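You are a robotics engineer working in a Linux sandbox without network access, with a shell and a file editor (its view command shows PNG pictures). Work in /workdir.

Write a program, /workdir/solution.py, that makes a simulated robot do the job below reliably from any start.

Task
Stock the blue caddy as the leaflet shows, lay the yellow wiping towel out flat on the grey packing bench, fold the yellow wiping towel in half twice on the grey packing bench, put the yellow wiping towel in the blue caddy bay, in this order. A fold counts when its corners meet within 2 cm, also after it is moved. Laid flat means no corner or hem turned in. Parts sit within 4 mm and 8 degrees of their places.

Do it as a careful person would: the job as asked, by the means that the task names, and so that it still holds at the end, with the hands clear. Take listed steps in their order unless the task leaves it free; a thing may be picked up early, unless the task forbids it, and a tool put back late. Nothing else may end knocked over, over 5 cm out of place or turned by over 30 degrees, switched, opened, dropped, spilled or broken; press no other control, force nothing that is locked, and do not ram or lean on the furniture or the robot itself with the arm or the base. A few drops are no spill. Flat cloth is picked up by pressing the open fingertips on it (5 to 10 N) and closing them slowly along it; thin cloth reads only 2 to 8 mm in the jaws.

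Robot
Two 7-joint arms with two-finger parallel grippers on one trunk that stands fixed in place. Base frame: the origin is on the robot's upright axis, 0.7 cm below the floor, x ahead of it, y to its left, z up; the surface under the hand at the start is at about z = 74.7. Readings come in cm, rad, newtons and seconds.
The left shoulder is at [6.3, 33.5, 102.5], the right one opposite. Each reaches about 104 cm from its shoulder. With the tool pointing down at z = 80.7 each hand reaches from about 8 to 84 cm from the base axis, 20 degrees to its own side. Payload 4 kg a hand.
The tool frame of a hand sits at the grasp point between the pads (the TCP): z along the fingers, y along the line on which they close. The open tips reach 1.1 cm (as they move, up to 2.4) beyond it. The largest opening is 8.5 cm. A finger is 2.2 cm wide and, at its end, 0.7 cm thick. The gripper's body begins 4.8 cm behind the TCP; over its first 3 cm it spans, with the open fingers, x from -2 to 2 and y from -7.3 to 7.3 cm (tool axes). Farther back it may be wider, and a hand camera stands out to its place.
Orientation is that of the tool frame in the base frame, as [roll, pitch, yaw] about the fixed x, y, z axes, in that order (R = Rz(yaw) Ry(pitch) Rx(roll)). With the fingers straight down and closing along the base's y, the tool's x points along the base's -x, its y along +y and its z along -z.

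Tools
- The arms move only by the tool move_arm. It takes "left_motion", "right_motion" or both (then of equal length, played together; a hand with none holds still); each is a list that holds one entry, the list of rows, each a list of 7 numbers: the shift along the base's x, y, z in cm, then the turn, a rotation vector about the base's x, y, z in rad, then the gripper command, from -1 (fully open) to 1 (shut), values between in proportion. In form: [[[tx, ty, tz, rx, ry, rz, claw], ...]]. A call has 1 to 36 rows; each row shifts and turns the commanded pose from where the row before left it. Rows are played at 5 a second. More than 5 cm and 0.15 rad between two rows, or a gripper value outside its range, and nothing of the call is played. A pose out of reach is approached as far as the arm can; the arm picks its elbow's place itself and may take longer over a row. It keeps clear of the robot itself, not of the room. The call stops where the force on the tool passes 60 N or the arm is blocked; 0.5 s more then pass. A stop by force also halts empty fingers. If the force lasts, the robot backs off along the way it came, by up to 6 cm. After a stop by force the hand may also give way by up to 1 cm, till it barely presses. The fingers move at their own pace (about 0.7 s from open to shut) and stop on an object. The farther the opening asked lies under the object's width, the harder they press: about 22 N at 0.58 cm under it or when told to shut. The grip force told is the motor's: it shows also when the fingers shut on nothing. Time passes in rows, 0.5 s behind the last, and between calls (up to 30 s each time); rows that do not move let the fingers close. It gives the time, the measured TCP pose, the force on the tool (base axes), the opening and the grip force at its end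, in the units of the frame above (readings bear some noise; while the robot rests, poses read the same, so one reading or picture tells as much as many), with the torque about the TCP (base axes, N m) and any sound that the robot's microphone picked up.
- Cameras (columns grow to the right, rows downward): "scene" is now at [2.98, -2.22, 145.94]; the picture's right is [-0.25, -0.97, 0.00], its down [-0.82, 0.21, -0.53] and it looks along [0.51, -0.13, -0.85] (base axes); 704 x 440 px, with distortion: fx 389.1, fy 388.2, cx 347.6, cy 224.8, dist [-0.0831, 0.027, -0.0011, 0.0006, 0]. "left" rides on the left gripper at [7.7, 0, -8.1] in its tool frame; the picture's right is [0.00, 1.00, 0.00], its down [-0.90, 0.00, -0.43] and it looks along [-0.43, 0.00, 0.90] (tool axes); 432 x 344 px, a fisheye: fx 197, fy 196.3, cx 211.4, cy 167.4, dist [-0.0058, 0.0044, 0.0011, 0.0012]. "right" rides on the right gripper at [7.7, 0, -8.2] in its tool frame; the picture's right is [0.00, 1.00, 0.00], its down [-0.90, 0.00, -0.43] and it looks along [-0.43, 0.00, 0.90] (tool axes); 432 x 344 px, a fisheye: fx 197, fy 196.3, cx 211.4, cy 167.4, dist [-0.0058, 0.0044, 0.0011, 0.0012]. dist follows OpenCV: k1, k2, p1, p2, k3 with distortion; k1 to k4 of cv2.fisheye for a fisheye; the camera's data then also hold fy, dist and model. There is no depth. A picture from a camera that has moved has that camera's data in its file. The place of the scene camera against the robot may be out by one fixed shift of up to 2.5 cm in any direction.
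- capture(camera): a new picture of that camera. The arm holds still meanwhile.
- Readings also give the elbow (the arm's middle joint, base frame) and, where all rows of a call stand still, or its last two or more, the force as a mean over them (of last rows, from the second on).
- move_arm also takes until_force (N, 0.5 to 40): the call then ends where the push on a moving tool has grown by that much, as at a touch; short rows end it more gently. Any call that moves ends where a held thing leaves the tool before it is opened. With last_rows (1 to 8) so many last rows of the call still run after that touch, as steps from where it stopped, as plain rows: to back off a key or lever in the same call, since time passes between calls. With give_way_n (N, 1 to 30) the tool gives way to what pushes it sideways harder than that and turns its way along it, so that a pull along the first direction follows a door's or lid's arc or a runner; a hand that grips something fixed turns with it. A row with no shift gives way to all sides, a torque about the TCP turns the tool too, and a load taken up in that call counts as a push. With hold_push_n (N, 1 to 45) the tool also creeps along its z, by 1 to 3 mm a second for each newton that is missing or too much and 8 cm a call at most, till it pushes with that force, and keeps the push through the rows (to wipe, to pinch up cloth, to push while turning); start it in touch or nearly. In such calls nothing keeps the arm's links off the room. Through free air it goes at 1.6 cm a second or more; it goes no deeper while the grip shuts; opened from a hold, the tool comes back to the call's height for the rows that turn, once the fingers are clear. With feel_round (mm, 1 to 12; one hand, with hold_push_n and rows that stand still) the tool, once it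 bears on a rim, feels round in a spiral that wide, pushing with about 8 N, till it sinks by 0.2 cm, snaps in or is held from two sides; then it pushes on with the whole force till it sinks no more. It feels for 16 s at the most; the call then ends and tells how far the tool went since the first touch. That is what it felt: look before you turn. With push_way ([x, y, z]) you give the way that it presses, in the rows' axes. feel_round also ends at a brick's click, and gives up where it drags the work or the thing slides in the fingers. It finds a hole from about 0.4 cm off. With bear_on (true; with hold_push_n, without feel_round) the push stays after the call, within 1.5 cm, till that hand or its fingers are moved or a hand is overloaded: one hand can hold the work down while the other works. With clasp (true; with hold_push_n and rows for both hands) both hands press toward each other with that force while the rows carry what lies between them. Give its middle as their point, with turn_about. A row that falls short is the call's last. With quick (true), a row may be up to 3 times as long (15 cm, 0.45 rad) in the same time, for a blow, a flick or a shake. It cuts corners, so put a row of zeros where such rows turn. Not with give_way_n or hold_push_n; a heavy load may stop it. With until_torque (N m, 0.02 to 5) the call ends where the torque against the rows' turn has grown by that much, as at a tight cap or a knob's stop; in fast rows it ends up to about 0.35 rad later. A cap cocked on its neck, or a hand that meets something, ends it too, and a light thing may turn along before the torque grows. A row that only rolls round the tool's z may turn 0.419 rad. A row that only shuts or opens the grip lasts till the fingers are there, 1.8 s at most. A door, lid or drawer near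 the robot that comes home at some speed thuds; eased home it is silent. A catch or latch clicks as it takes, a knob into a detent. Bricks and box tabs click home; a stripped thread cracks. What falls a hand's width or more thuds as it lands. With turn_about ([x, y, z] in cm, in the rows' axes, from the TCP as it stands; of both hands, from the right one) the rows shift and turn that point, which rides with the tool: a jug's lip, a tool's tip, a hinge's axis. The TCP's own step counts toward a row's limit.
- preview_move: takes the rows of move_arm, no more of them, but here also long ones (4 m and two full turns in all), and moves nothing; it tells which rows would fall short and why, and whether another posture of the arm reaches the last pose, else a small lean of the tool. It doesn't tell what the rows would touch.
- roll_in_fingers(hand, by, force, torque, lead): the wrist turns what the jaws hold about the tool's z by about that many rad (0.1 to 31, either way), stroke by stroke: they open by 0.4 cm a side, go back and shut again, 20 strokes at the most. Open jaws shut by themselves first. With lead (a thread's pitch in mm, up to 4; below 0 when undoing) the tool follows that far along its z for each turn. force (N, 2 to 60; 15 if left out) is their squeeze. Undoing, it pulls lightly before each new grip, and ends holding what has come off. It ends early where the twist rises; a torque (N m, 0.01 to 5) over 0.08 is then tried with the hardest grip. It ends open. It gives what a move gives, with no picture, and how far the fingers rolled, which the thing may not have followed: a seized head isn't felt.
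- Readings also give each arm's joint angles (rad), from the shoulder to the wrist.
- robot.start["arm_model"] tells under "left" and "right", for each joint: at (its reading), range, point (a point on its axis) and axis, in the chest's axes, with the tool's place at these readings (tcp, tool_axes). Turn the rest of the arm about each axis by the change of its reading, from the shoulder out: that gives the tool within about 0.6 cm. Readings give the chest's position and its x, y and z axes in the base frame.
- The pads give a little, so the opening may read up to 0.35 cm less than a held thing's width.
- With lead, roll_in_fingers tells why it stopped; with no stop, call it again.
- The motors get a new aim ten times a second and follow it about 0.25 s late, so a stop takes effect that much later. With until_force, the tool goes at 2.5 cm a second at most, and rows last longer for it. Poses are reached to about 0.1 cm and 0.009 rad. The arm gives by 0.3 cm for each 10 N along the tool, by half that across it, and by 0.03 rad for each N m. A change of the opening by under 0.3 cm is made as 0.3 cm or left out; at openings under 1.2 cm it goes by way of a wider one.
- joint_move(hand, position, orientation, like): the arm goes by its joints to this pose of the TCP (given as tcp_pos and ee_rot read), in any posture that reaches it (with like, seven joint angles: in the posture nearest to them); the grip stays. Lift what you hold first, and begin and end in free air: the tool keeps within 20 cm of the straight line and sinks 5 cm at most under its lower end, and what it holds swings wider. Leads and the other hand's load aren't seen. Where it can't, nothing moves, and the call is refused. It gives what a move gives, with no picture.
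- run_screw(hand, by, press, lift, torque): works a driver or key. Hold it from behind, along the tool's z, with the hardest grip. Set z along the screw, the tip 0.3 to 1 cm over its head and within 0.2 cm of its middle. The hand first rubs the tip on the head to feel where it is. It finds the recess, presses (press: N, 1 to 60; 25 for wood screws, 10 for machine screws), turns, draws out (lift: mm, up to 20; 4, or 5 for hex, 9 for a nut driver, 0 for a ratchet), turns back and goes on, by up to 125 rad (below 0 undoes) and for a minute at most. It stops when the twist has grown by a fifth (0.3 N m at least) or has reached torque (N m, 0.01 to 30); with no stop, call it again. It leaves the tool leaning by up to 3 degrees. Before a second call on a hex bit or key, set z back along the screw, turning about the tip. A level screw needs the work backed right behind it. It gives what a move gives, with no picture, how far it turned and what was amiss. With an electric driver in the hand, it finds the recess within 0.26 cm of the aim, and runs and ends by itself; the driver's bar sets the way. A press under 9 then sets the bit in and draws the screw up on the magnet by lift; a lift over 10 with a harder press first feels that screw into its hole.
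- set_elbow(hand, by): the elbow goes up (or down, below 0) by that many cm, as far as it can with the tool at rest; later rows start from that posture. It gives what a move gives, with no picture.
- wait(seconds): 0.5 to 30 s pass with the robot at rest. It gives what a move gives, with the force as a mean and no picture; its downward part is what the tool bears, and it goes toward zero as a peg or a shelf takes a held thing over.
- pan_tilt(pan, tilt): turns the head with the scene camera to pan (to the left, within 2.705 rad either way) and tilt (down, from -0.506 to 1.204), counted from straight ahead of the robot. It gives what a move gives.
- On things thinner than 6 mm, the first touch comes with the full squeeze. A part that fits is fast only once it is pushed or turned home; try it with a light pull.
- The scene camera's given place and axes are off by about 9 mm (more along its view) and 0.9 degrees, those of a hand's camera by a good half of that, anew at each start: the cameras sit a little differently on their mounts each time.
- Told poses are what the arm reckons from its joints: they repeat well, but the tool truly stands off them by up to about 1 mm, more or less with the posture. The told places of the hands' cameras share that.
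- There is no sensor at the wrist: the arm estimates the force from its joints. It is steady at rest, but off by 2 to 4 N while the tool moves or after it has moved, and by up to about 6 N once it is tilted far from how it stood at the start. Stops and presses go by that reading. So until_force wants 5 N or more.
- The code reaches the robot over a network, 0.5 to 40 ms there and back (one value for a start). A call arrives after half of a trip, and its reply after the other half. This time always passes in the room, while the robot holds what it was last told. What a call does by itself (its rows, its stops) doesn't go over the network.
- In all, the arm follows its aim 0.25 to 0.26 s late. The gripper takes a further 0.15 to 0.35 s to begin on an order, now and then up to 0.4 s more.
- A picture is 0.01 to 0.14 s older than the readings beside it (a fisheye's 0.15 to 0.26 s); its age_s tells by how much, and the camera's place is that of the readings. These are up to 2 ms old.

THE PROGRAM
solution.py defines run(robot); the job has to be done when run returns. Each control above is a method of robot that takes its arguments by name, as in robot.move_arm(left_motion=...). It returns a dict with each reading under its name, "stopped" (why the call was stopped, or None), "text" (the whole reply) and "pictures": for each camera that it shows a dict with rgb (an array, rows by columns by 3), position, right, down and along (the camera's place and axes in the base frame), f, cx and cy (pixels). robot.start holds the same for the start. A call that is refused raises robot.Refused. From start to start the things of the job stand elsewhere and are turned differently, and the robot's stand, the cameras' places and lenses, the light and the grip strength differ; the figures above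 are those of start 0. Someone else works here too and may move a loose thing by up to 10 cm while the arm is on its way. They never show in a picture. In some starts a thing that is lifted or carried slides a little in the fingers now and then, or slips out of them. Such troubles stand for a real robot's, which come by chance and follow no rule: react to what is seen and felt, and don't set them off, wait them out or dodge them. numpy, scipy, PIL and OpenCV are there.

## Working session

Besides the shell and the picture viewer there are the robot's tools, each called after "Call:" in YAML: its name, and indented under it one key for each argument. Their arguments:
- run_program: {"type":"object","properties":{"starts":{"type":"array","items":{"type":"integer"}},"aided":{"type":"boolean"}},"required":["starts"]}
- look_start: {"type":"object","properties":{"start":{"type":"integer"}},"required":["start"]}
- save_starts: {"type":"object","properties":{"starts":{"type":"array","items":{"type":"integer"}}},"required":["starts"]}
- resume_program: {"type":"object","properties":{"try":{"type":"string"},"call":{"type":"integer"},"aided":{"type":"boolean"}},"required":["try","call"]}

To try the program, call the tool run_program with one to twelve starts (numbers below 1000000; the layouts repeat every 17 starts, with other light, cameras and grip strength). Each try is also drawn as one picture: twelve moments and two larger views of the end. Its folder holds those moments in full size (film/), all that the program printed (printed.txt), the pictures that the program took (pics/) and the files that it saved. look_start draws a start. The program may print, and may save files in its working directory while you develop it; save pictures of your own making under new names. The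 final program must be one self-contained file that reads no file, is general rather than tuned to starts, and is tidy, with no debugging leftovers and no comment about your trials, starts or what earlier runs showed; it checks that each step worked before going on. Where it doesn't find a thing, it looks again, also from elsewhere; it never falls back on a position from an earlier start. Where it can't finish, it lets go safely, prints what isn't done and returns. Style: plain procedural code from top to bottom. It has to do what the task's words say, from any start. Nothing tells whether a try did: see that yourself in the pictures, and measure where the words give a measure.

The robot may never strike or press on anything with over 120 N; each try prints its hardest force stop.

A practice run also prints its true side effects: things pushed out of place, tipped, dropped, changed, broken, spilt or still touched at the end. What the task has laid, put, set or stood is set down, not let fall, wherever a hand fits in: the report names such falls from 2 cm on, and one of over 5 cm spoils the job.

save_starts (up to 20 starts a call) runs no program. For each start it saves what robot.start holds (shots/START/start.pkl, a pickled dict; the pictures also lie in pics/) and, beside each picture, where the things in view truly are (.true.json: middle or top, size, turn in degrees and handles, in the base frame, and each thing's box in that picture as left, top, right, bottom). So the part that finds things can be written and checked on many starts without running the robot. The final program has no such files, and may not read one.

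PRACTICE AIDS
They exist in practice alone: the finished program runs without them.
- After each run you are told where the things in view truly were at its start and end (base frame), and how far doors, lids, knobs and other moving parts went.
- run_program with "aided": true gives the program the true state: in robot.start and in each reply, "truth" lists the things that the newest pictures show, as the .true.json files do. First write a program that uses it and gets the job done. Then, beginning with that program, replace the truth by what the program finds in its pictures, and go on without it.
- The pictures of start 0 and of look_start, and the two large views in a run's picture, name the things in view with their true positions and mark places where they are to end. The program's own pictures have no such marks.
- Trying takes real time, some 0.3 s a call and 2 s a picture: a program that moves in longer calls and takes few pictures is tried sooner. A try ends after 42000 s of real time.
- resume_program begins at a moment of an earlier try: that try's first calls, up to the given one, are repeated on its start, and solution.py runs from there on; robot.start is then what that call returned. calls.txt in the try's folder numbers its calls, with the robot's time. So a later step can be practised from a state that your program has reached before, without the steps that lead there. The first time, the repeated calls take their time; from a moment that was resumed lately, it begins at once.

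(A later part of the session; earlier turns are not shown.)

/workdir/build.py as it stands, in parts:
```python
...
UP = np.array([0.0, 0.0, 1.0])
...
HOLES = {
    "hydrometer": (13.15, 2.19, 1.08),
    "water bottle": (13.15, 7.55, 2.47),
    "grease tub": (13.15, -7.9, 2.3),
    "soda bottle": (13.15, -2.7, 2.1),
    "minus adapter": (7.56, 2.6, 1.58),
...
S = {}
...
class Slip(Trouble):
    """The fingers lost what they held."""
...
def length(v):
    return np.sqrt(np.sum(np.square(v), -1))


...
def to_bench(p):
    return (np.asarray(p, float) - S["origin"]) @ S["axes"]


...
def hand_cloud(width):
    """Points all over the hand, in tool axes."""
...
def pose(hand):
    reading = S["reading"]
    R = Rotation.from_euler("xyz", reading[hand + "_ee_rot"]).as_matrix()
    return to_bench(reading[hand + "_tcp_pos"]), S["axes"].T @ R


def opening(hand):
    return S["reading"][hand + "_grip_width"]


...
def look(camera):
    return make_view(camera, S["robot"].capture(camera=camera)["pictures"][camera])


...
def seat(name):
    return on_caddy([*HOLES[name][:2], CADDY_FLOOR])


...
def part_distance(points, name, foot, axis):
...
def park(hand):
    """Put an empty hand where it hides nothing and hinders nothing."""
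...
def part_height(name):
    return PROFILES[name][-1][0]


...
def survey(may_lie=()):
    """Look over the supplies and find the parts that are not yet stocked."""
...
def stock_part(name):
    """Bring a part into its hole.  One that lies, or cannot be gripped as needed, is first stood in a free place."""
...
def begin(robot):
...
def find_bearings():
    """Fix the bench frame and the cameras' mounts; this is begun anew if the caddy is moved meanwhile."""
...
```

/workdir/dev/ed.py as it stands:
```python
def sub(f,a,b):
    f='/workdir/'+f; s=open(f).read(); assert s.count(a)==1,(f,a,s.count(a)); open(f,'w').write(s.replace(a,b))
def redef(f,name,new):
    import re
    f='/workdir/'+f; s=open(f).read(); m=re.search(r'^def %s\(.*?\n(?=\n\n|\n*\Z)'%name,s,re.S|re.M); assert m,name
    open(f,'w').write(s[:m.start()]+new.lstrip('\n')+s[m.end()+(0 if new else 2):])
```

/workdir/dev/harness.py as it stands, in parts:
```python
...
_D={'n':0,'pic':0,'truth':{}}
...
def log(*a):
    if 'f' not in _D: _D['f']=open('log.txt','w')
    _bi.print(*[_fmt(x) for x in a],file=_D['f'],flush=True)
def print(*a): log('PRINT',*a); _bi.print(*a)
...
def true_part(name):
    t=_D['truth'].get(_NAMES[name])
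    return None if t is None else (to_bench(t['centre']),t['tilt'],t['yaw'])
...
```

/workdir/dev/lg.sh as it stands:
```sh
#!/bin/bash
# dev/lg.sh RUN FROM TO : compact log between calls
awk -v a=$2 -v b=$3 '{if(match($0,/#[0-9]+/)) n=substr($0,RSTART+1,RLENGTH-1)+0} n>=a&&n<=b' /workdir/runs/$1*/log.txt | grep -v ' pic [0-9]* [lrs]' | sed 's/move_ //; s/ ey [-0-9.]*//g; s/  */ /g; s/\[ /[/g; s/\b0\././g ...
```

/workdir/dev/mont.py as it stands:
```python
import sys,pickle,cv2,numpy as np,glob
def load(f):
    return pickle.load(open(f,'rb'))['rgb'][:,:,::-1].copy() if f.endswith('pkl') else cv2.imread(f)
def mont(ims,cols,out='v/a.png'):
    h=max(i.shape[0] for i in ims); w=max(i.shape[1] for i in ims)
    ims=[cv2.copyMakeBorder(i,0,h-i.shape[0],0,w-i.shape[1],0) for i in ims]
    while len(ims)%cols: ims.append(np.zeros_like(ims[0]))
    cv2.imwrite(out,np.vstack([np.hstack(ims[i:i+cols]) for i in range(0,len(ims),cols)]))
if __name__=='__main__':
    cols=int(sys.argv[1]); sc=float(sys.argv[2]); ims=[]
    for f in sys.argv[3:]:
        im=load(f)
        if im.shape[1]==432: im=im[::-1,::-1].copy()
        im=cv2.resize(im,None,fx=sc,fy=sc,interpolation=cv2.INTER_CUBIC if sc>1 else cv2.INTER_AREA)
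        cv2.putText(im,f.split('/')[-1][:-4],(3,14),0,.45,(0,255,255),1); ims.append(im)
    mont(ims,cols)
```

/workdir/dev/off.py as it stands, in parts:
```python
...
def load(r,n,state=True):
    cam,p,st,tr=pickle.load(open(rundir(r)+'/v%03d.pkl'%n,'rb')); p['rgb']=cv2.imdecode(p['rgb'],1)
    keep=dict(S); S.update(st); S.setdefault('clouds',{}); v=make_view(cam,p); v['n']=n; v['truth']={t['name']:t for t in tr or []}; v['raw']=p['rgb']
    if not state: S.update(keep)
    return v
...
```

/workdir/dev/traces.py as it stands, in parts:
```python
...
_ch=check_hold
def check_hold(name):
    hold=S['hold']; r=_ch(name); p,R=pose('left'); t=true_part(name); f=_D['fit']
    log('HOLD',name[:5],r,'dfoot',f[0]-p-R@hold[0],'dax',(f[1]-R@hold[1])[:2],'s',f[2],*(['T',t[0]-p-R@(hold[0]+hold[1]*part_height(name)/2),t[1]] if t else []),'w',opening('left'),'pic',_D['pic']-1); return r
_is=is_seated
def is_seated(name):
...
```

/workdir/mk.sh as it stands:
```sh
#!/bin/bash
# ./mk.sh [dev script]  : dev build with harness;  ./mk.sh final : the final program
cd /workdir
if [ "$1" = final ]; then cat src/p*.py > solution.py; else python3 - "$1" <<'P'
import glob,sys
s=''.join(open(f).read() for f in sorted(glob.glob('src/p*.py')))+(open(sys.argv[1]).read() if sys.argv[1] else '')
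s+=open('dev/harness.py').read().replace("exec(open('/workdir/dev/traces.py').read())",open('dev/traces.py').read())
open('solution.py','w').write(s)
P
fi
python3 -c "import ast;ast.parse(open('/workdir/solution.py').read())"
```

```bash
cd /workdir && export OMP_NUM_THREADS=1 OPENBLAS_NUM_THREADS=1; (timeout 550 python3 dev/e23.py 6 7 8 9 10 11 12 13 14 15 16 35 42 26 95 46 49 > /tmp/o1 2>&1 & timeout 550 python3 dev/e23.py 60 61 62 63 65 66 67 68 69 70 71 72 73 74 75 76 77 > /tmp/o2 2>&1; wait); cat /tmp/o1 /tmp/o2 | sed 's/\/[0-9]*//g' | tr '\n' ';'
python3 - <<'E'
exec(open('/workdir/dev/ed.py').read())
s=open('dev/traces.py').read()
a=s.index('def check_hold(name):'); b=s.index('_is=is_seated')
s=s[:a]+'''def check_hold(name,*a):
    hold=S['hold']; r=_ch(name,*a); p,R=pose('left'); t=true_part(name); new=S['hold']
    log('HOLD',name[:5],r,'dfoot',R@(new[0]-hold[0]),'dax',(R@(new[1]-hold[1]))[:2],*(['Terr',t[0]-p-R@(new[0]+new[1]*part_height(name)/2),t[1]] if t else []),'w',opening('left'),'pic',_D['pic']-1); return r
_pt=plan_transfer
def plan_transfer(name,ends):
    t=_time.process_time(); r=_pt(name,ends); log('PLAN',name[:5],S['parts'].get(name),'true',true_part(name),'hold',r[0],'to',r[1],r[2][1][1],r[2][-2][1],'%.0fs'%(_time.process_time()-t)); return r
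'''+s[b:]
open('dev/traces.py','w').write(s)
E
cat > dev/d10.py <<'E'
def dev_run(robot):
    global glide
    begin(robot); find_bearings(); survey()
    rng=np.random.default_rng(int(abs(robot.start['left_tcp_pos'][0])*1000)); todo=list(rng.choice(list(HOLES),3,replace=False)); real=glide; now=[None]
    def glide(paths,step=4.0,**k):
        P=paths.get('left',[])
        if S['hold'] is not None and len(P)>4 and now[0] in todo and step==2.0:
            todo.remove(now[0]); i=int(rng.uniform(.25,.9)*len(P)); hold=S['hold']; S['hold']=None; log('DROP',now[0],P[i][0]+P[i][1]@hold[0])
            Q=[(p+UP*min(1.0*j,2.5),R) for j,(p,R) in enumerate(P)]
            real({'left':Q[:max(i-2,1)]+[(*q,hold[2]+1) for q in Q[max(i-2,1):i+1]]},3.0); S['hold']=hold; real({'left':[(*pose('left'),0.)]}) if 0 else 0
            S['hold']=None; raise Slip('dropped on purpose')
        return real(paths,step,**k)
    for name in HOLES:
        now[0]=name
        try: stock_part(name)
        except Trouble as t: print('GAVE UP',t)
    park("left"); look("scene")
E
./mk.sh dev/d10.py
```

```text
6 6 6 8 6 6 6 8 6 room 1.2 7s;7 6 6 6 6 6 6 6 6 room 1.1 7s;8 5 6 6 6 8 6 6 6 room 1.0 8s;9 6 6 5 9 6 6 6 6 room 0.7 9s;10 5 6 6 6 6 6 6 6 room 0.6 8s;11 5 6 5 6 7 6 6 6 room 0.8 8s;12 6 6 6 6 6 6 7 6 room 1.2 7s;13 5 6 5 6 6 6 6 6 room 0.8 7s;14 5 6 5 6 8 6 6 6 room 1.0 9s;15 5 6 6 9 6 6 6 6 room 1.1 10s;16 5 6 5 9 6 6 6 6 room 0.9 7s;35 6 6 6 9 6 6 6 6 room 0.7 10s;42 5 6 6 6 8 6 6 6 room 1.1 8s;26 6 6 5 9 6 6 6 6 room 0.9 7s;95 6 6 6 6 6 6 6 6 room 0.6 10s;46 6 6 6 6 6 6 7 6 room 1.2 7s;49 5 6 6 9 6 6 6 6 room 1.1 7s;60 6 6 5 9 6 6 6 6 room 0.7 8s;61 5 6 6 6 6 6 6 6 room 0.6 8s;62 5 6 5 6 7 6 6 6 room 1.0 7s;63 6 6 6 6 6 6 7 6 room 1.2 7s;65 5 6 5 6 8 6 6 6 room 1.0 9s;66 5 6 6 8 6 6 6 6 room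 0.8 8s;67 5 6 5 9 6 6 6 6 room 0.9 7s;68 5 6 5 6 6 6 7 7 room 1.1 7s;69 5 6 6 6 6 6 6 6 room 1.2 7s;70 6 6 6 6 8 6 6 6 room 0.6 7s;71 6 6 6 6 6 6 6 6 room 0.9 10s;72 5 6 5 6 6 6 6 6 room 1.2 7s;73 6 6 6 9 6 6 6 6 room 1.1 8s;74 6 6 8 6 6 6 8 6 room 1.2 7s;75 6 6 6 6 6 6 6 6 room 1.1 7s;76 5 6 6 6 8 6 6 6 room 1.0 7s;77 6 6 5 9 6 6 6 6 room 0.7 8s;
```

Call:
run_program:
  starts: [108,110,111,101,100,103]
  aided: true

```text
start 108: the program ran to its end; ended at 669 s after 388 calls; force stops 0; side effects: none; picture: runs/059_start108/film.png
truly, at the start (base frame, cm): soda wash bottle middle [54.9, 60.2, 79.6], turned -82.0 degrees; top-up water bottle middle [56.0, 52.7, 80.6], turned -82.0 degrees; terminal grease tub middle [73.5, 63.9, 76.1], turned -81.0 degrees; bulb hydrometer middle [47.4, 60.3, 81.1], turned -15.0 degrees; spare fuse tube middle [69.9, 46.6, 76.7], turned -4.0 degrees; plus post adapter middle [40.1, 50.4, 76.3], turned -82.0 degrees; minus post adapter middle [25.4, 52.8, 75.8], turned 109.0 degrees; terminal brush middle [26.8, 45.8, 77.7], turned 154.0 degrees; yellow wiping towel middle [51.2, 7.9, 75.3], its own corners [[50.0, 3.8, 73.6], [41.0, 7.7, 73.6], [46.6, 15.9, 75.6], [61.8, -2.6, 73.6]], 30% lying open; grey packing bench top [71.6, -0.5, 73.4], turned -82.0 degrees; blue caddy bay top [41.7, 32.8, 73.9], turned -82.0 degrees; supplies stand middle [43.5, 54.7, 74.3], turned -82.0 degrees; blue call-out caddy middle [47.0, 33.5, 75.2], turned -82.0 degrees; blue work t-shirt middle [56.3, -24.2, 77.5], its own corners (two of the hem, then the upper outer ends) [[58.8, -10.2, 73.5], [58.1, -24.0, 73.5], [47.6, -16.8, 73.6], [63.1, -16.2, 73.5]], the middle of its top edge [57.4, -38.1, 74.3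], 13% lying open
truly, at the end (base frame, cm): soda wash bottle middle [60.4, 32.8, 79.6], turned -53.0 degrees; top-up water bottle middle [59.2, 42.8, 80.6], turned -82.0 degrees; terminal grease tub middle [61.1, 27.7, 76.6], turned -23.0 degrees; bulb hydrometer middle [59.8, 37.6, 81.1], turned -15.0 degrees; spare fuse tube middle [81.2, 67.4, 74.7], turned 10.0 degrees; plus post adapter middle [53.4, 42.1, 76.3], turned -82.0 degrees; minus post adapter middle [54.2, 37.3, 76.3], turned 34.0 degrees; terminal brush middle [54.9, 31.9, 78.2], turned 157.0 degrees; yellow wiping towel middle [51.2, 7.9, 75.3], its own corners [[50.0, 3.8, 73.6], [41.0, 7.7, 73.6], [46.6, 15.9, 75.6], [61.8, -2.6, 73.6]], 30% lying open; grey packing bench top [71.6, -0.5, 73.4], turned -82.0 degrees; blue caddy bay top [41.7, 32.8, 73.9], turned -82.0 degrees; supplies stand middle [43.5, 54.7, 74.3], turned -82.0 degrees; blue call-out caddy middle [47.0, 33.5, 75.2], turned -82.0 degrees; blue work t-shirt middle [56.3, -24.2, 77.5], its own corners (two of the hem, then the upper outer ends) [[58.8, -10.2, 73.5], [58.1, -24.0, 73.5], [47.6, -16.8, 73.6], [63.1, -16.2, 73.5]], the middle of its top edge [57.4, -38.1, 74.3], 13% lying open
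grease tub: dropped on purpose; looking again
soda bottle: dropped on purpose; looking again
fuse tube: the fuse tube cannot be reached or has no room round it; looking again
fuse tube: the fuse tube cannot be reached or has no room round it; looking again
fuse tube: the fuse tube cannot be reached or has no room round it; looking again
GAVE UP the fuse tube cannot be reached or has no room round it
brush: dropped on purpose; looking again

start 110: the program ran to its end; ended at 625 s after 341 calls; force stops 0; side effects: none; picture: runs/059_start110/film.png
truly, at the start (base frame, cm): soda wash bottle middle [63.9, 48.8, 79.9], turned -86.0 degrees; top-up water bottle middle [64.4, 41.2, 80.9], turned -86.0 degrees; terminal grease tub middle [80.9, 45.9, 76.4], turned 164.0 degrees; bulb hydrometer middle [55.9, 46.9, 81.4], turned -62.0 degrees; spare fuse tube middle [55.7, 53.1, 77.0], turned -132.0 degrees; plus post adapter middle [35.9, 35.6, 76.1], turned -1.0 degrees; minus post adapter middle [72.6, 45.9, 76.1], turned -85.0 degrees; terminal brush middle [34.4, 47.5, 78.0], turned 51.0 degrees; yellow wiping towel middle [56.2, -3.1, 75.6], its own corners [[54.8, -7.0, 74.0], [46.0, -2.5, 74.0], [52.2, 5.2, 75.9], [66.0, -14.4, 74.0]], 30% lying open; grey packing bench top [75.9, -13.0, 73.7], turned -86.0 degrees; blue caddy bay top [48.6, 22.4, 74.2], turned -86.0 degrees; supplies stand middle [52.2, 44.2, 74.6], turned -86.0 degrees; blue work t-shirt middle [58.9, -35.5, 77.8], its own corners (two of the hem, then the upper outer ends) [[62.4, -21.7, 73.9], [60.7, -35.4, 73.8], [50.7, -27.4, 73.9], [66.3, -28.1, 73.8]], the middle of its top edge [58.9, -49.5, 74.6], 13% lying open; blue call-out caddy middle [54.0, 22.8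, 75.5], turned -86.0 degrees
truly, at the end (base frame, cm): soda wash bottle middle [67.3, 20.9, 79.9], turned -83.0 degrees; top-up water bottle middle [65.9, 32.2, 79.4], turned 140.0 degrees; terminal grease tub middle [67.6, 15.8, 76.9], turned -166.0 degrees; bulb hydrometer middle [66.4, 25.1, 81.4], turned -75.0 degrees; spare fuse tube middle [62.1, 15.3, 77.5], turned 175.0 degrees; plus post adapter middle [61.2, 30.7, 76.6], turned 14.0 degrees; minus post adapter middle [61.4, 25.9, 76.6], turned -85.0 degrees; terminal brush middle [61.8, 20.6, 78.5], turned 9.0 degrees; yellow wiping towel middle [56.2, -3.1, 75.6], its own corners [[54.8, -7.0, 74.0], [46.0, -2.5, 74.0], [52.2, 5.2, 75.9], [66.0, -14.4, 74.0]], 30% lying open; grey packing bench top [75.9, -13.0, 73.7], turned -86.0 degrees; blue caddy bay top [48.6, 22.4, 74.2], turned -86.0 degrees; supplies stand middle [52.2, 44.2, 74.6], turned -86.0 degrees; blue call-out caddy middle [54.0, 22.7, 75.5], turned -86.0 degrees; blue work t-shirt middle [58.9, -35.5, 77.8], its own corners (two of the hem, then the upper outer ends) [[62.4, -21.7, 73.9], [60.7, -35.4, 73.8], [50.7, -27.4, 73.9], [66.3, -28.1, 73.8]], the middle of its top edge [58.9, -49.5, 74.6], 13% lying open
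water bottle: dropped on purpose; looking again
water bottle: a hand fell short; looking again
GAVE UP a hand fell short
soda bottle: dropped on purpose; looking again
fuse tube: dropped on purpose; looking again
brush: the fingers lost their hold; looking again

start 111: the program ran to its end; ended at 870 s after 483 calls; force stops 0; side effects: none; picture: runs/059_start111/film.png
truly, at the start (base frame, cm): soda wash bottle middle [77.8, 36.7, 80.5], turned -174.0 degrees; top-up water bottle middle [56.5, 43.9, 82.0], turned -90.0 degrees; terminal grease tub middle [48.4, 51.4, 78.0], turned -90.0 degrees; bulb hydrometer middle [73.3, 42.8, 82.0], turned 78.0 degrees; spare fuse tube middle [27.0, 55.9, 78.1], turned 176.0 degrees; plus post adapter middle [40.5, 43.7, 77.7], turned -90.0 degrees; minus post adapter middle [47.0, 56.5, 77.2], turned -132.0 degrees; terminal brush middle [26.0, 43.6, 79.1], turned 118.0 degrees; yellow wiping towel middle [45.8, 0.1, 76.7], its own corners [[44.1, -3.7, 75.1], [35.7, 1.2, 75.1], [42.3, 8.6, 77.0], [54.9, -11.7, 75.1]], 30% lying open; grey packing bench top [64.9, -10.9, 74.8], turned -90.0 degrees; blue caddy bay top [39.6, 26.0, 75.3], turned -90.0 degrees; supplies stand middle [44.4, 47.6, 75.7], turned -90.0 degrees; blue call-out caddy middle [45.1, 26.1, 76.6], turned -90.0 degrees; blue work t-shirt middle [46.7, -32.4, 78.9], its own corners (two of the hem, then the upper outer ends) [[50.9, -18.8, 75.0], [48.5, -32.4, 74.9], [39.0, -23.9, 75.0], [54.5, -25.4, 74.9]], the middle of its top edge [45.9, -46.3, 75.7], 13% lying open
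truly, at the end (base frame, cm): soda wash bottle middle [58.3, 23.5, 81.0], turned -158.0 degrees; top-up water bottle middle [58.2, 33.7, 82.0], turned 80.0 degrees; terminal grease tub middle [58.2, 18.3, 78.0], turned 151.0 degrees; bulb hydrometer middle [58.3, 28.4, 82.5], turned 78.0 degrees; spare fuse tube middle [52.9, 18.3, 78.6], turned 101.0 degrees; plus post adapter middle [52.6, 33.7, 77.7], turned -90.0 degrees; minus post adapter middle [52.7, 28.8, 77.7], turned -45.0 degrees; terminal brush middle [52.7, 23.3, 79.6], turned 29.0 degrees; yellow wiping towel middle [45.8, 0.1, 76.7], its own corners [[44.1, -3.7, 75.1], [35.7, 1.2, 75.1], [42.3, 8.6, 77.0], [54.9, -11.7, 75.1]], 30% lying open; grey packing bench top [64.9, -10.9, 74.8], turned -90.0 degrees; blue caddy bay top [39.7, 26.0, 75.3], turned -90.0 degrees; blue work t-shirt middle [46.7, -32.4, 78.9], its own corners (two of the hem, then the upper outer ends) [[50.9, -18.8, 75.0], [48.5, -32.4, 74.9], [39.0, -23.9, 75.0], [54.5, -25.4, 74.9]], the middle of its top edge [45.9, -46.3, 75.7], 13% lying open; supplies stand middle [44.4, 47.6, 75.7], turned -90.0 degrees; blue call-out caddy middle [45.1, 26.1, 76.6], turned -90.0 degrees; folded blue t-shirt middle [69.7, -63.1, 77.7], turned -88.0 degrees; folded blue t-shirt middle [71.4, -62.6, 75.7], turned -91.0 degrees
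water bottle: dropped on purpose; looking again
grease tub: dropped on purpose; looking again
minus adapter: dropped on purpose; looking again

start 101: the program ran to its end; ended at 679 s after 404 calls; force stops 0; side effects: none; picture: runs/059_start101/film.png
truly, at the start (base frame, cm): soda wash bottle middle [81.4, 35.7, 80.4], turned -110.0 degrees; top-up water bottle middle [61.7, 39.7, 81.9], turned -89.0 degrees; terminal grease tub middle [53.6, 47.2, 77.9], turned -89.0 degrees; bulb hydrometer middle [53.7, 39.6, 82.4], turned -89.0 degrees; spare fuse tube middle [31.7, 38.8, 78.0], turned 103.0 degrees; plus post adapter middle [45.7, 39.5, 77.6], turned -89.0 degrees; minus post adapter middle [35.4, 51.6, 77.1], turned 9.0 degrees; terminal brush middle [62.2, 46.8, 79.5], turned 139.0 degrees; yellow wiping towel middle [51.3, -4.2, 76.6], its own corners [[49.7, -8.0, 75.0], [41.2, -3.1, 75.0], [47.7, 4.4, 76.9], [60.5, -15.9, 75.0]], 30% lying open; grey packing bench top [70.4, -15.1, 74.7], turned -89.0 degrees; blue caddy bay top [45.0, 21.8, 75.2], turned -89.0 degrees; supplies stand middle [49.7, 43.3, 75.6], turned -89.0 degrees; blue call-out caddy middle [50.5, 21.8, 76.5], turned -89.0 degrees
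truly, at the end (base frame, cm): soda wash bottle middle [63.7, 19.3, 80.9], turned -81.0 degrees; top-up water bottle middle [63.5, 29.4, 81.9], turned -81.0 degrees; terminal grease tub middle [63.9, 14.1, 77.9], turned -89.0 degrees; bulb hydrometer middle [63.7, 24.1, 82.4], turned 46.0 degrees; spare fuse tube middle [58.0, 14.0, 78.5], turned 101.0 degrees; plus post adapter middle [57.9, 29.5, 77.6], turned -88.0 degrees; minus post adapter middle [58.0, 24.4, 77.6], turned -36.0 degrees; terminal brush middle [58.1, 19.1, 79.5], turned 144.0 degrees; yellow wiping towel middle [51.3, -4.2, 76.6], its own corners [[49.7, -8.0, 75.0], [41.2, -3.1, 75.0], [47.7, 4.4, 76.9], [60.5, -15.9, 75.0]], 30% lying open; grey packing bench top [70.4, -15.1, 74.7], turned -89.0 degrees; blue caddy bay top [45.0, 21.7, 75.2], turned -89.0 degrees; blue work t-shirt middle [52.3, -36.6, 78.8], its own corners (two of the hem, then the upper outer ends) [[56.5, -23.0, 74.8], [54.2, -36.6, 74.8], [44.6, -28.1, 74.9], [60.1, -29.6, 74.8]], the middle of its top edge [51.7, -50.6, 75.6], 13% lying open; supplies stand middle [49.7, 43.4, 75.6], turned -89.0 degrees; blue call-out caddy middle [50.5, 21.8, 76.5], turned -89.0 degrees
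hydrometer: dropped on purpose; looking again
water bottle: dropped on purpose; looking again
fuse tube: dropped on purpose; looking again

start 100: the program ran to its end; ended at 718 s after 409 calls; force stops 0; side effects: none; picture: runs/059_start100/film.png
truly, at the start (base frame, cm): soda wash bottle middle [89.5, 31.2, 80.0], turned -5.0 degrees; top-up water bottle middle [71.9, 26.2, 81.5], turned -98.0 degrees; terminal grease tub middle [65.0, 34.8, 77.5], turned -98.0 degrees; bulb hydrometer middle [64.0, 27.2, 82.0], turned -98.0 degrees; spare fuse tube middle [46.5, 42.1, 77.6], turned 99.0 degrees; plus post adapter middle [84.5, 33.8, 76.7], turned 145.0 degrees; minus post adapter middle [42.5, 34.7, 76.7], turned 12.0 degrees; terminal brush middle [42.0, 27.8, 78.6], turned -98.0 degrees; yellow wiping towel middle [55.2, -15.7, 76.2], its own corners [[53.0, -19.2, 74.6], [45.3, -13.1, 74.6], [52.9, -6.7, 76.5], [62.5, -28.6, 74.6]], 30% lying open; grey packing bench top [72.5, -29.3, 74.3], turned -98.0 degrees; blue caddy bay top [52.7, 10.9, 74.8], turned -98.0 degrees; blue call-out caddy middle [58.2, 10.2, 76.1], turned -98.0 degrees; blue work t-shirt middle [51.5, -47.9, 78.4], its own corners (two of the hem, then the upper outer ends) [[57.6, -35.1, 74.4], [53.2, -48.2, 74.4], [45.0, -38.4, 74.5], [60.2, -42.1, 74.4]], the middle of its top edge [48.8, -61.6, 75.2], 13% lying open; supplies stand middle [60.5, 31.5, 75.2], turned -98.0 degrees
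truly, at the end (base frame, cm): soda wash bottle middle [70.7, 5.7, 80.5], turned 29.0 degrees; top-up water bottle middle [72.2, 15.8, 81.5], turned 71.0 degrees; terminal grease tub middle [70.2, 0.6, 77.5], turned -113.0 degrees; bulb hydrometer middle [71.4, 10.6, 82.0], turned -97.0 degrees; spare fuse tube middle [64.6, 1.4, 78.1], turned 49.0 degrees; plus post adapter middle [66.6, 16.7, 77.2], turned 130.0 degrees; minus post adapter middle [66.2, 11.8, 77.2], turned -18.0 degrees; terminal brush middle [65.3, 6.4, 79.1], turned -98.0 degrees; yellow wiping towel middle [55.2, -15.7, 76.2], its own corners [[53.0, -19.2, 74.6], [45.3, -13.1, 74.6], [52.9, -6.7, 76.5], [62.5, -28.6, 74.6]], 30% lying open; grey packing bench top [72.5, -29.3, 74.3], turned -98.0 degrees; blue caddy bay top [52.8, 10.9, 74.8], turned -98.0 degrees; blue work t-shirt middle [51.5, -47.9, 78.4], its own corners (two of the hem, then the upper outer ends) [[57.6, -35.1, 74.4], [53.2, -48.2, 74.4], [45.0, -38.4, 74.5], [60.2, -42.1, 74.4]], the middle of its top edge [48.8, -61.6, 75.2], 13% lying open; supplies stand middle [60.5, 31.6, 75.2], turned -98.0 degrees; blue call-out caddy middle [58.2, 10.2, 76.1], turned -98.0 degrees
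water bottle: dropped on purpose; looking again
soda bottle: dropped on purpose; looking again
fuse tube: dropped on purpose; looking again

start 103: the program ran to its end; ended at 1252 s after 685 calls; force stops 0; side effects: none; picture: runs/059_start103/film.png
truly, at the start (base frame, cm): soda wash bottle middle [85.7, 31.0, 80.4], turned -1.0 degrees; top-up water bottle middle [69.7, 30.8, 81.9], turned -95.0 degrees; terminal grease tub middle [78.9, 34.8, 77.4], turned -80.0 degrees; bulb hydrometer middle [61.7, 31.5, 82.4], turned -95.0 degrees; spare fuse tube middle [41.2, 39.7, 78.0], turned 42.0 degrees; plus post adapter middle [53.7, 32.2, 77.6], turned -95.0 degrees; minus post adapter middle [69.3, 38.4, 77.6], turned 116.0 degrees; terminal brush middle [38.5, 31.1, 79.0], turned 28.0 degrees; yellow wiping towel middle [55.1, -11.8, 76.6], its own corners [[53.1, -15.4, 75.0], [45.1, -9.7, 75.0], [52.3, -3.0, 76.9], [63.1, -24.4, 75.0]], 30% lying open; grey packing bench top [73.1, -24.5, 74.7], turned -95.0 degrees; blue caddy bay top [51.3, 14.6, 75.2], turned -95.0 degrees; supplies stand middle [58.0, 35.6, 75.6], turned -95.0 degrees; blue call-out caddy middle [56.7, 14.2, 76.5], turned -95.0 degrees; blue work t-shirt middle [53.0, -44.2, 78.8], its own corners (two of the hem, then the upper outer ends) [[58.5, -31.1, 74.8], [54.8, -44.4, 74.8], [46.1, -35.0, 74.9], [61.4, -37.9, 74.8]], the middle of its top edge [50.9, -58.0, 75.6], 13% lying open
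truly, at the end (base frame, cm): soda wash bottle middle [69.7, 10.5, 80.9], turned -37.0 degrees; top-up water bottle middle [70.5, 20.6, 81.9], turned -91.0 degrees; terminal grease tub middle [69.2, 5.3, 77.9], turned -79.0 degrees; bulb hydrometer middle [70.2, 15.2, 82.4], turned -95.0 degrees; spare fuse tube middle [63.6, 5.6, 78.5], turned 88.0 degrees; plus post adapter middle [65.0, 21.1, 77.6], turned -95.0 degrees; minus post adapter middle [63.8, 25.9, 78.3], turned 122.0 degrees; terminal brush middle [64.0, 10.8, 79.5], turned 29.0 degrees; yellow wiping towel middle [55.1, -11.8, 76.6], its own corners [[53.1, -15.4, 75.0], [45.1, -9.7, 75.0], [52.3, -3.0, 76.9], [63.1, -24.4, 75.0]], 30% lying open; grey packing bench top [73.1, -24.5, 74.7], turned -95.0 degrees; blue caddy bay top [51.3, 14.6, 75.2], turned -95.0 degrees; blue work t-shirt middle [53.0, -44.2, 78.8], its own corners (two of the hem, then the upper outer ends) [[58.5, -31.1, 74.8], [54.8, -44.4, 74.8], [46.1, -35.0, 74.9], [61.4, -37.9, 74.8]], the middle of its top edge [50.9, -58.0, 75.6], 13% lying open; supplies stand middle [58.0, 35.6, 75.6], turned -95.0 degrees; blue call-out caddy middle [56.7, 14.2, 76.5], turned -95.0 degrees
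hydrometer: dropped on purpose; looking again
soda bottle: dropped on purpose; looking again
minus adapter: dropped on purpose; looking again
minus adapter: the minus adapter is not where it was; looking again
minus adapter: the minus adapter is not where it was; looking again
minus adapter: the minus adapter is not where it was; looking again
minus adapter: the minus adapter is not where it was; looking again
minus adapter: the minus adapter is not where it was; looking again
minus adapter: the minus adapter is not where it was; looking again
minus adapter: the minus adapter is not to be seen; looking again
minus adapter: the minus adapter is not where it was; looking again
minus adapter: the minus adapter is not where it was; looking again
GAVE UP the minus adapter could not be brought into its hole
brush: the minus adapter is not where it was; looking again
```

```bash
cd /workdir; for s in 108 110 103; do echo == $s; grep "^DROP\|^PRINT\|^PLAN\|>> surv" runs/059_start$s/log.txt | sed 's/  */ /g; s/\[ /[/g; s/\b0\././g; s/hold ([^)]*)//; s/; looking again//; s/\(\.[0-9]\)[0-9]/\1/g' | cut -c1-165 | awk '!/PLAN/ || !/\[\. \. 1\.\]\) true/' | head -16; done
```

```text
== 108
>> survey at call 23
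DROP grease tub [26.0 3.8 3.6]
PRINT grease tub: dropped on purpose
>> survey (grease tub) at call 102
DROP soda bottle [21.4 7.8 4.4]
PRINT soda bottle: dropped on purpose
>> survey (soda bottle) at call 160
PLAN soda ([31.2 6.6 1.8] [-.2 -.9 .0]) true ([29.7 1.2 2.1] 90 -7.0)  to ([-4.1 -1.9 .5 ] [. . 1.]) R(75,29,0) R(60,-60,0) 2s
>> survey at call 199
PRINT fuse tube: the fuse tube cannot be reached or has no room round it
>> survey (fuse tube) at call 284
PRINT fuse tube: the fuse tube cannot be reached or has no room round it
>> survey (fuse tube) at call 307
PRINT fuse tube: the fuse tube cannot be reached or has no room round it
PRINT GAVE UP the fuse tube cannot be reached or has no room round it
DROP brush [-1.0 3.2 2.4]
== 110
>> survey at call 23
DROP water bottle [12.6 11. 5.4]
PRINT water bottle: dropped on purpose
>> survey (water bottle) at call 76
PLAN water ([14.4 14.9 6.5] [-.2 -.9 -.1]) true ([12.8 8.6 5.7] 98 153.0)  to ([-4. -1.9 .5 ] [. . 1.]) R(-104,-68,-0) R(-105,30,0) 1s
PRINT water bottle: a hand fell short
PRINT GAVE UP a hand fell short
DROP soda bottle [5.1 18.8 4.0]
PRINT soda bottle: dropped on purpose
>> survey (soda bottle) at call 139
DROP fuse tube [1.3 .2 2.4]
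PRINT fuse tube: dropped on purpose
>> survey (fuse tube) at call 238
PRINT brush: the fingers lost their hold
>> survey (brush) at call 296
== 103
>> survey at call 23
DROP hydrometer [6.0 13.5 5.4]
PRINT hydrometer: dropped on purpose
>> survey (hydrometer) at call 56
DROP soda bottle [25.4 1.5 2.4 ]
PRINT soda bottle: dropped on purpose
>> survey (soda bottle) at call 158
PLAN soda ([29.2 2.4 1.9 ] [.6 -.7 .0]) true ([32.8 -1.7 2.0] 90 36.0)  to ([-4.0 6.7 2.4] [. -1. .]) R(-229,-42,-15) R(-270,-40,0) 2s
>> survey at call 197
PLAN soda ([-3.8 6.6 2.5] [-.0 -1. .0]) true ([-3.8 .9 2.6] 90 -6.0)  to ([-3.9 -2.0 .5 ] [. . 1.]) R(90,40,0) R(90,-50,0) 2s
>> survey at call 235
DROP minus adapter [5.8 10.7 5.4]
PRINT minus adapter: dropped on purpose
>> survey (minus adapter) at call 291
PRINT minus adapter: the minus adapter is not where it was
>> survey (minus adapter) at call 319
```

```bash
cd /workdir && W=130 dev/lg.sh 059_start110 97 112 | grep -v "search_part\|BENCH\|caddy" | head -24; echo; grep "search_part minus\|^PLAN minus" runs/059_start103/log.txt | sed 's/  */ /g; s/\[ /[/g; s/\b0\././g; s/hold ([^)]*)//' | cut -c1-150 | head -9; python3 - <<'E'
exec(open('/workdir/dev/off.py').read())
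last=None
for f in sorted(glob.glob('runs/059_start108/v*.pkl')):
    cam,p,st,tr=pickle.load(open(f,'rb')); S.update(st); t={t['name']:t for t in tr or []}.get('spare fuse tube')
    if t and (last is None or length(np.array(t['centre'])-last)>.3): last=np.array(t['centre']); print(f[-7:-4],to_bench(last),t['tilt'])
E
W=110 dev/lg.sh 059_start108 158 161 | head -5; grep -n "pic" runs/059_start103/log.txt | awk '$2>="#310" && $2<="#316"' | head -4
```

```text
#97 joint t183 l [11.98 4.86 21. ] R(-104,-68,-0) F [4 0 3] w 8.47 q3 .82 
#99 t185 l [11.98 4.85 21. ] R(-104,-68,-0) F [4 0 3] w 6.40 q3 .82 
#100 t187 l [12.42 4.81 14.57] R(-104,-66,6) F [-8 1 59] w 6.56 q3 .81 
!! TROUBLE in pick_up a hand fell short
!! TROUBLE in transfer a hand fell short
PRINT water bottle: a hand fell short; looking again
#101 t188 l [12.34 5.06 14.41] R(-103,-66,6) F [-10 4 56] w 7.63 q3 .81 
#102 t190 l [12.11 5.04 14.77] R(-103,-67,2) F [0 3 16] w 7.57 q3 .80 
!! TROUBLE in stock_part a hand fell short
PRINT GAVE UP a hand fell short
>> stock_part grease tub at call 102
= is_seated grease tub -> False [.0s]
PLAN greas ([28.33 21.25 -.14] [. . 1.]) true ([28.36 21.33 2.72] 0 164.00) hold ([1.37 . 5.85] [-.28 . -.96] 4.40) to ([13.16 -7.
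#103 joint t198 l [-4.01 -.03 32.42] R(-210,0,-0) F [0 -1 1] w 7.59 q3 .01 
#104 joint t207 l [28.08 21.13 21.06] R(30,16,-0) F [2 1 1] w 7.59 q3 .83 
#106 t209 l [28.08 21.04 8.51] R(30,16,-0) F [1 -1 2] w 7.59 q3 .79 
#108 t210 l [28.15 21.29 8.62] R(30,16,0) F [2 0 1] w 6.01 q3 .79 
#109 t212 l [28.18 21.24 5.88] R(30,16,-0) F [2 -1 -1] w 6.01 q3 .77 U9}
#110 t213 l [28.18 21.25 5.92] R(30,16,-0) F [2 -1 -1] w 6.01 q3 .77 
#111 t215 l [28.2 21.23 5.95] R(30,16,-0) F [2 -1 -1] w 4.49 q3 .77 
#112 t217 l [28.14 21.2 7.98] R(30,16,-0) F [1 0 0] w 4.49 q3 .77 
= pick_up grease tub -> None [.3s]

= search_part minus adapter -> ([10.5 25.25 .37] [-. -.01 1. ] .40 .07) [.8s]
= search_part minus adapter -> ([10.55 25.24 .37] [. -.01 1. ] .39 .05) [.8s]
= search_part minus adapter -> ([10.45 25.21 .39] [.01 -.01 1. ] .40 .05) [.7s]
= search_part minus adapter -> ([10.47 25.27 .37] [. -.02 1. ] .43 .05) [.8s]
= search_part minus adapter -> ([10.44 25.23 .38] [.01 -.01 1. ] .42 .05) [.8s]
PLAN minus ([10.44 25.23 .38] [. . 1.]) true ([10.65 25.06 3.01] 0 116.00)  to ([7.58 2.64 .5 ] [. . 1.]) R(30,16,0) R(30,16,0) 1s
= search_part minus adapter -> ([-4.53 17.68 .6 ] [-. -. 1.] .25 .05) [1.0s]
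= search_part minus adapter -> ([8.99 12.04 3.46] [-1. -.01 .02] .16 .05) [.8s]
PLAN minus ([-4.53 17.68 .6 ] [. . 1.]) true ([5.15 12.28 3.61] 35 122.00)  to ([7.56 2.69 .5 ] [. . 1.]) R(-195,16,0) R(30,16,0) 1s
001 [69.9 46.6  2.5] 0
035 [21.39 12.24  1.43] 89
053 [38.61 28.65  1.43] 89
#158 t258 l [21.48 7.67 18.34] R(-255,8,-0) F [0 1 -2] w 5.89 q3 1.15 
#159 t259 l [21.48 7.64 20.95] R(-255,8,-0) F [-1 2 -2] w 5.89 q3 1.15 
#160 t260 l [21.48 7.65 20.94] R(-255,8,-0) F [-1 1 -2] w 8.51 q3 1.15 
>> survey (soda bottle) at call 160
#161 t262 l [16.03 4.02 24.08] R(-260,10,0) F [0 1 -2] w 8.51 q3 1.22 
```

```bash
cd /workdir && W=120 dev/lg.sh 059_start108 96 103 | grep -v "^= " | head -12; python3 - <<'E'
exec(open('/workdir/dev/off.py').read())
for n in range(30,54):
    v=load('059_start108',n); t=v['truth'].get('spare fuse tube'); u=v['truth'].get('terminal grease tub')
    if t and n in (30,31,32,33,34,35,36,40,44,48,52,53): print(n,to_bench(t['centre']).round(1),t['tilt'],to_bench(u['centre']).round(1) if u else '', end='; ')
v=load('059_start108',33); n='grease tub'
hold,end,poses=plan_transfer(n,[(seat(n),UP)]); f=S['parts']['fuse tube']
print(); print(f, ' '.join('(%.0f %.0f %.1f|%.1f %.1f)'%(*(p+R@hold[0]),length((p+R@hold[0]-f[0])[:2])-3.5,part_distance(p+hand_cloud(4.4)@R.T,'fuse tube',*f).min()) for p,R in poses[8:17]))
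E
```

```text
#96 t157 l [30.42 26.08 6.03] R(60,16,0) F [-1 2 -1] w 4.44 q3 .02 
#97 t159 l [30.38 26.08 8.05] R(60,16,0) F [-2 0 -3] w 4.44 q3 .02 
DROP grease tub [26.06 3.86 3.66]
#98 t163 l [25.86 3.64 12.23] R(60,16,-0) F [-2 2 0] w 5.45 q3 .04 
!! TROUBLE in transfer dropped on purpose
PRINT grease tub: dropped on purpose; looking again
#99 t165 l [25.86 3.62 12.24] R(60,16,-0) F [-2 1 -1] w 6.44 q3 .04 
#100 t166 l [25.92 3.63 15.21] R(60,16,-0) F [-2 1 -3] w 6.44 q3 .03 
#101 t167 l [25.87 3.58 21.06] R(60,16,-0) F [-1 1 -3] w 6.44 q3 .02 
#102 t169 l [25.89 3.58 21.01] R(60,16,-0) F [-1 2 -1] w 8.51 q3 .02 
>> survey (grease tub) at call 102
#103 t171 l [16.06 3.94 23.99] R(-260,10,0) F [0 2 -1] w 8.51 q3 .15 
30 [24.5  9.7  3.4] 0 [30.5 26.3  2.8]; 31 [24.5  9.7  3.4] 0 [30.5 26.3  2.8]; 32 [24.5  9.7  3.4] 0 [30.5 26.3  2.8]; 33 [24.5  9.7  3.4] 0 [30.5 26.3  2.8]; 34 [24.5  9.7  3.4] 0 [30.5 26.3  2.8]; 35 [21.4 12.2  1.4] 89 [26.3  4.8  2.8]; 36 [21.4 12.2  1.4] 89 [26.3  4.8  2.8]; 40 [21.4 12.2  1.4] 89 [26.3  4.8  2.8]; 44 [21.4 12.2  1.4] 89 [26.3  4.8  2.8]; 48 [21.4 12.2  1.4] 89 [13.  -8.   8.1]; 52 [21.4 12.2  1.4] 89 [13.1 -7.8  3.3]; 53 [38.6 28.7  1.4] 89 [13.1 -7.8  3.3]; 
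(array([24.46,  9.75,  0.03]), array([0., 0., 1.])) (30 17 2.5|6.2 6.4) (30 16 2.5|4.5 5.0) (29 14 2.5|3.0 3.7) (29 12 8.4|1.5 5.9) (28 11 8.4|0.4 5.4) (28 9 8.5|-0.1 5.4) (27 7 8.5|0.2 5.4) (27 6 8.5|1.2 5.8) (26 4 3.7|2.6 2.3)
```

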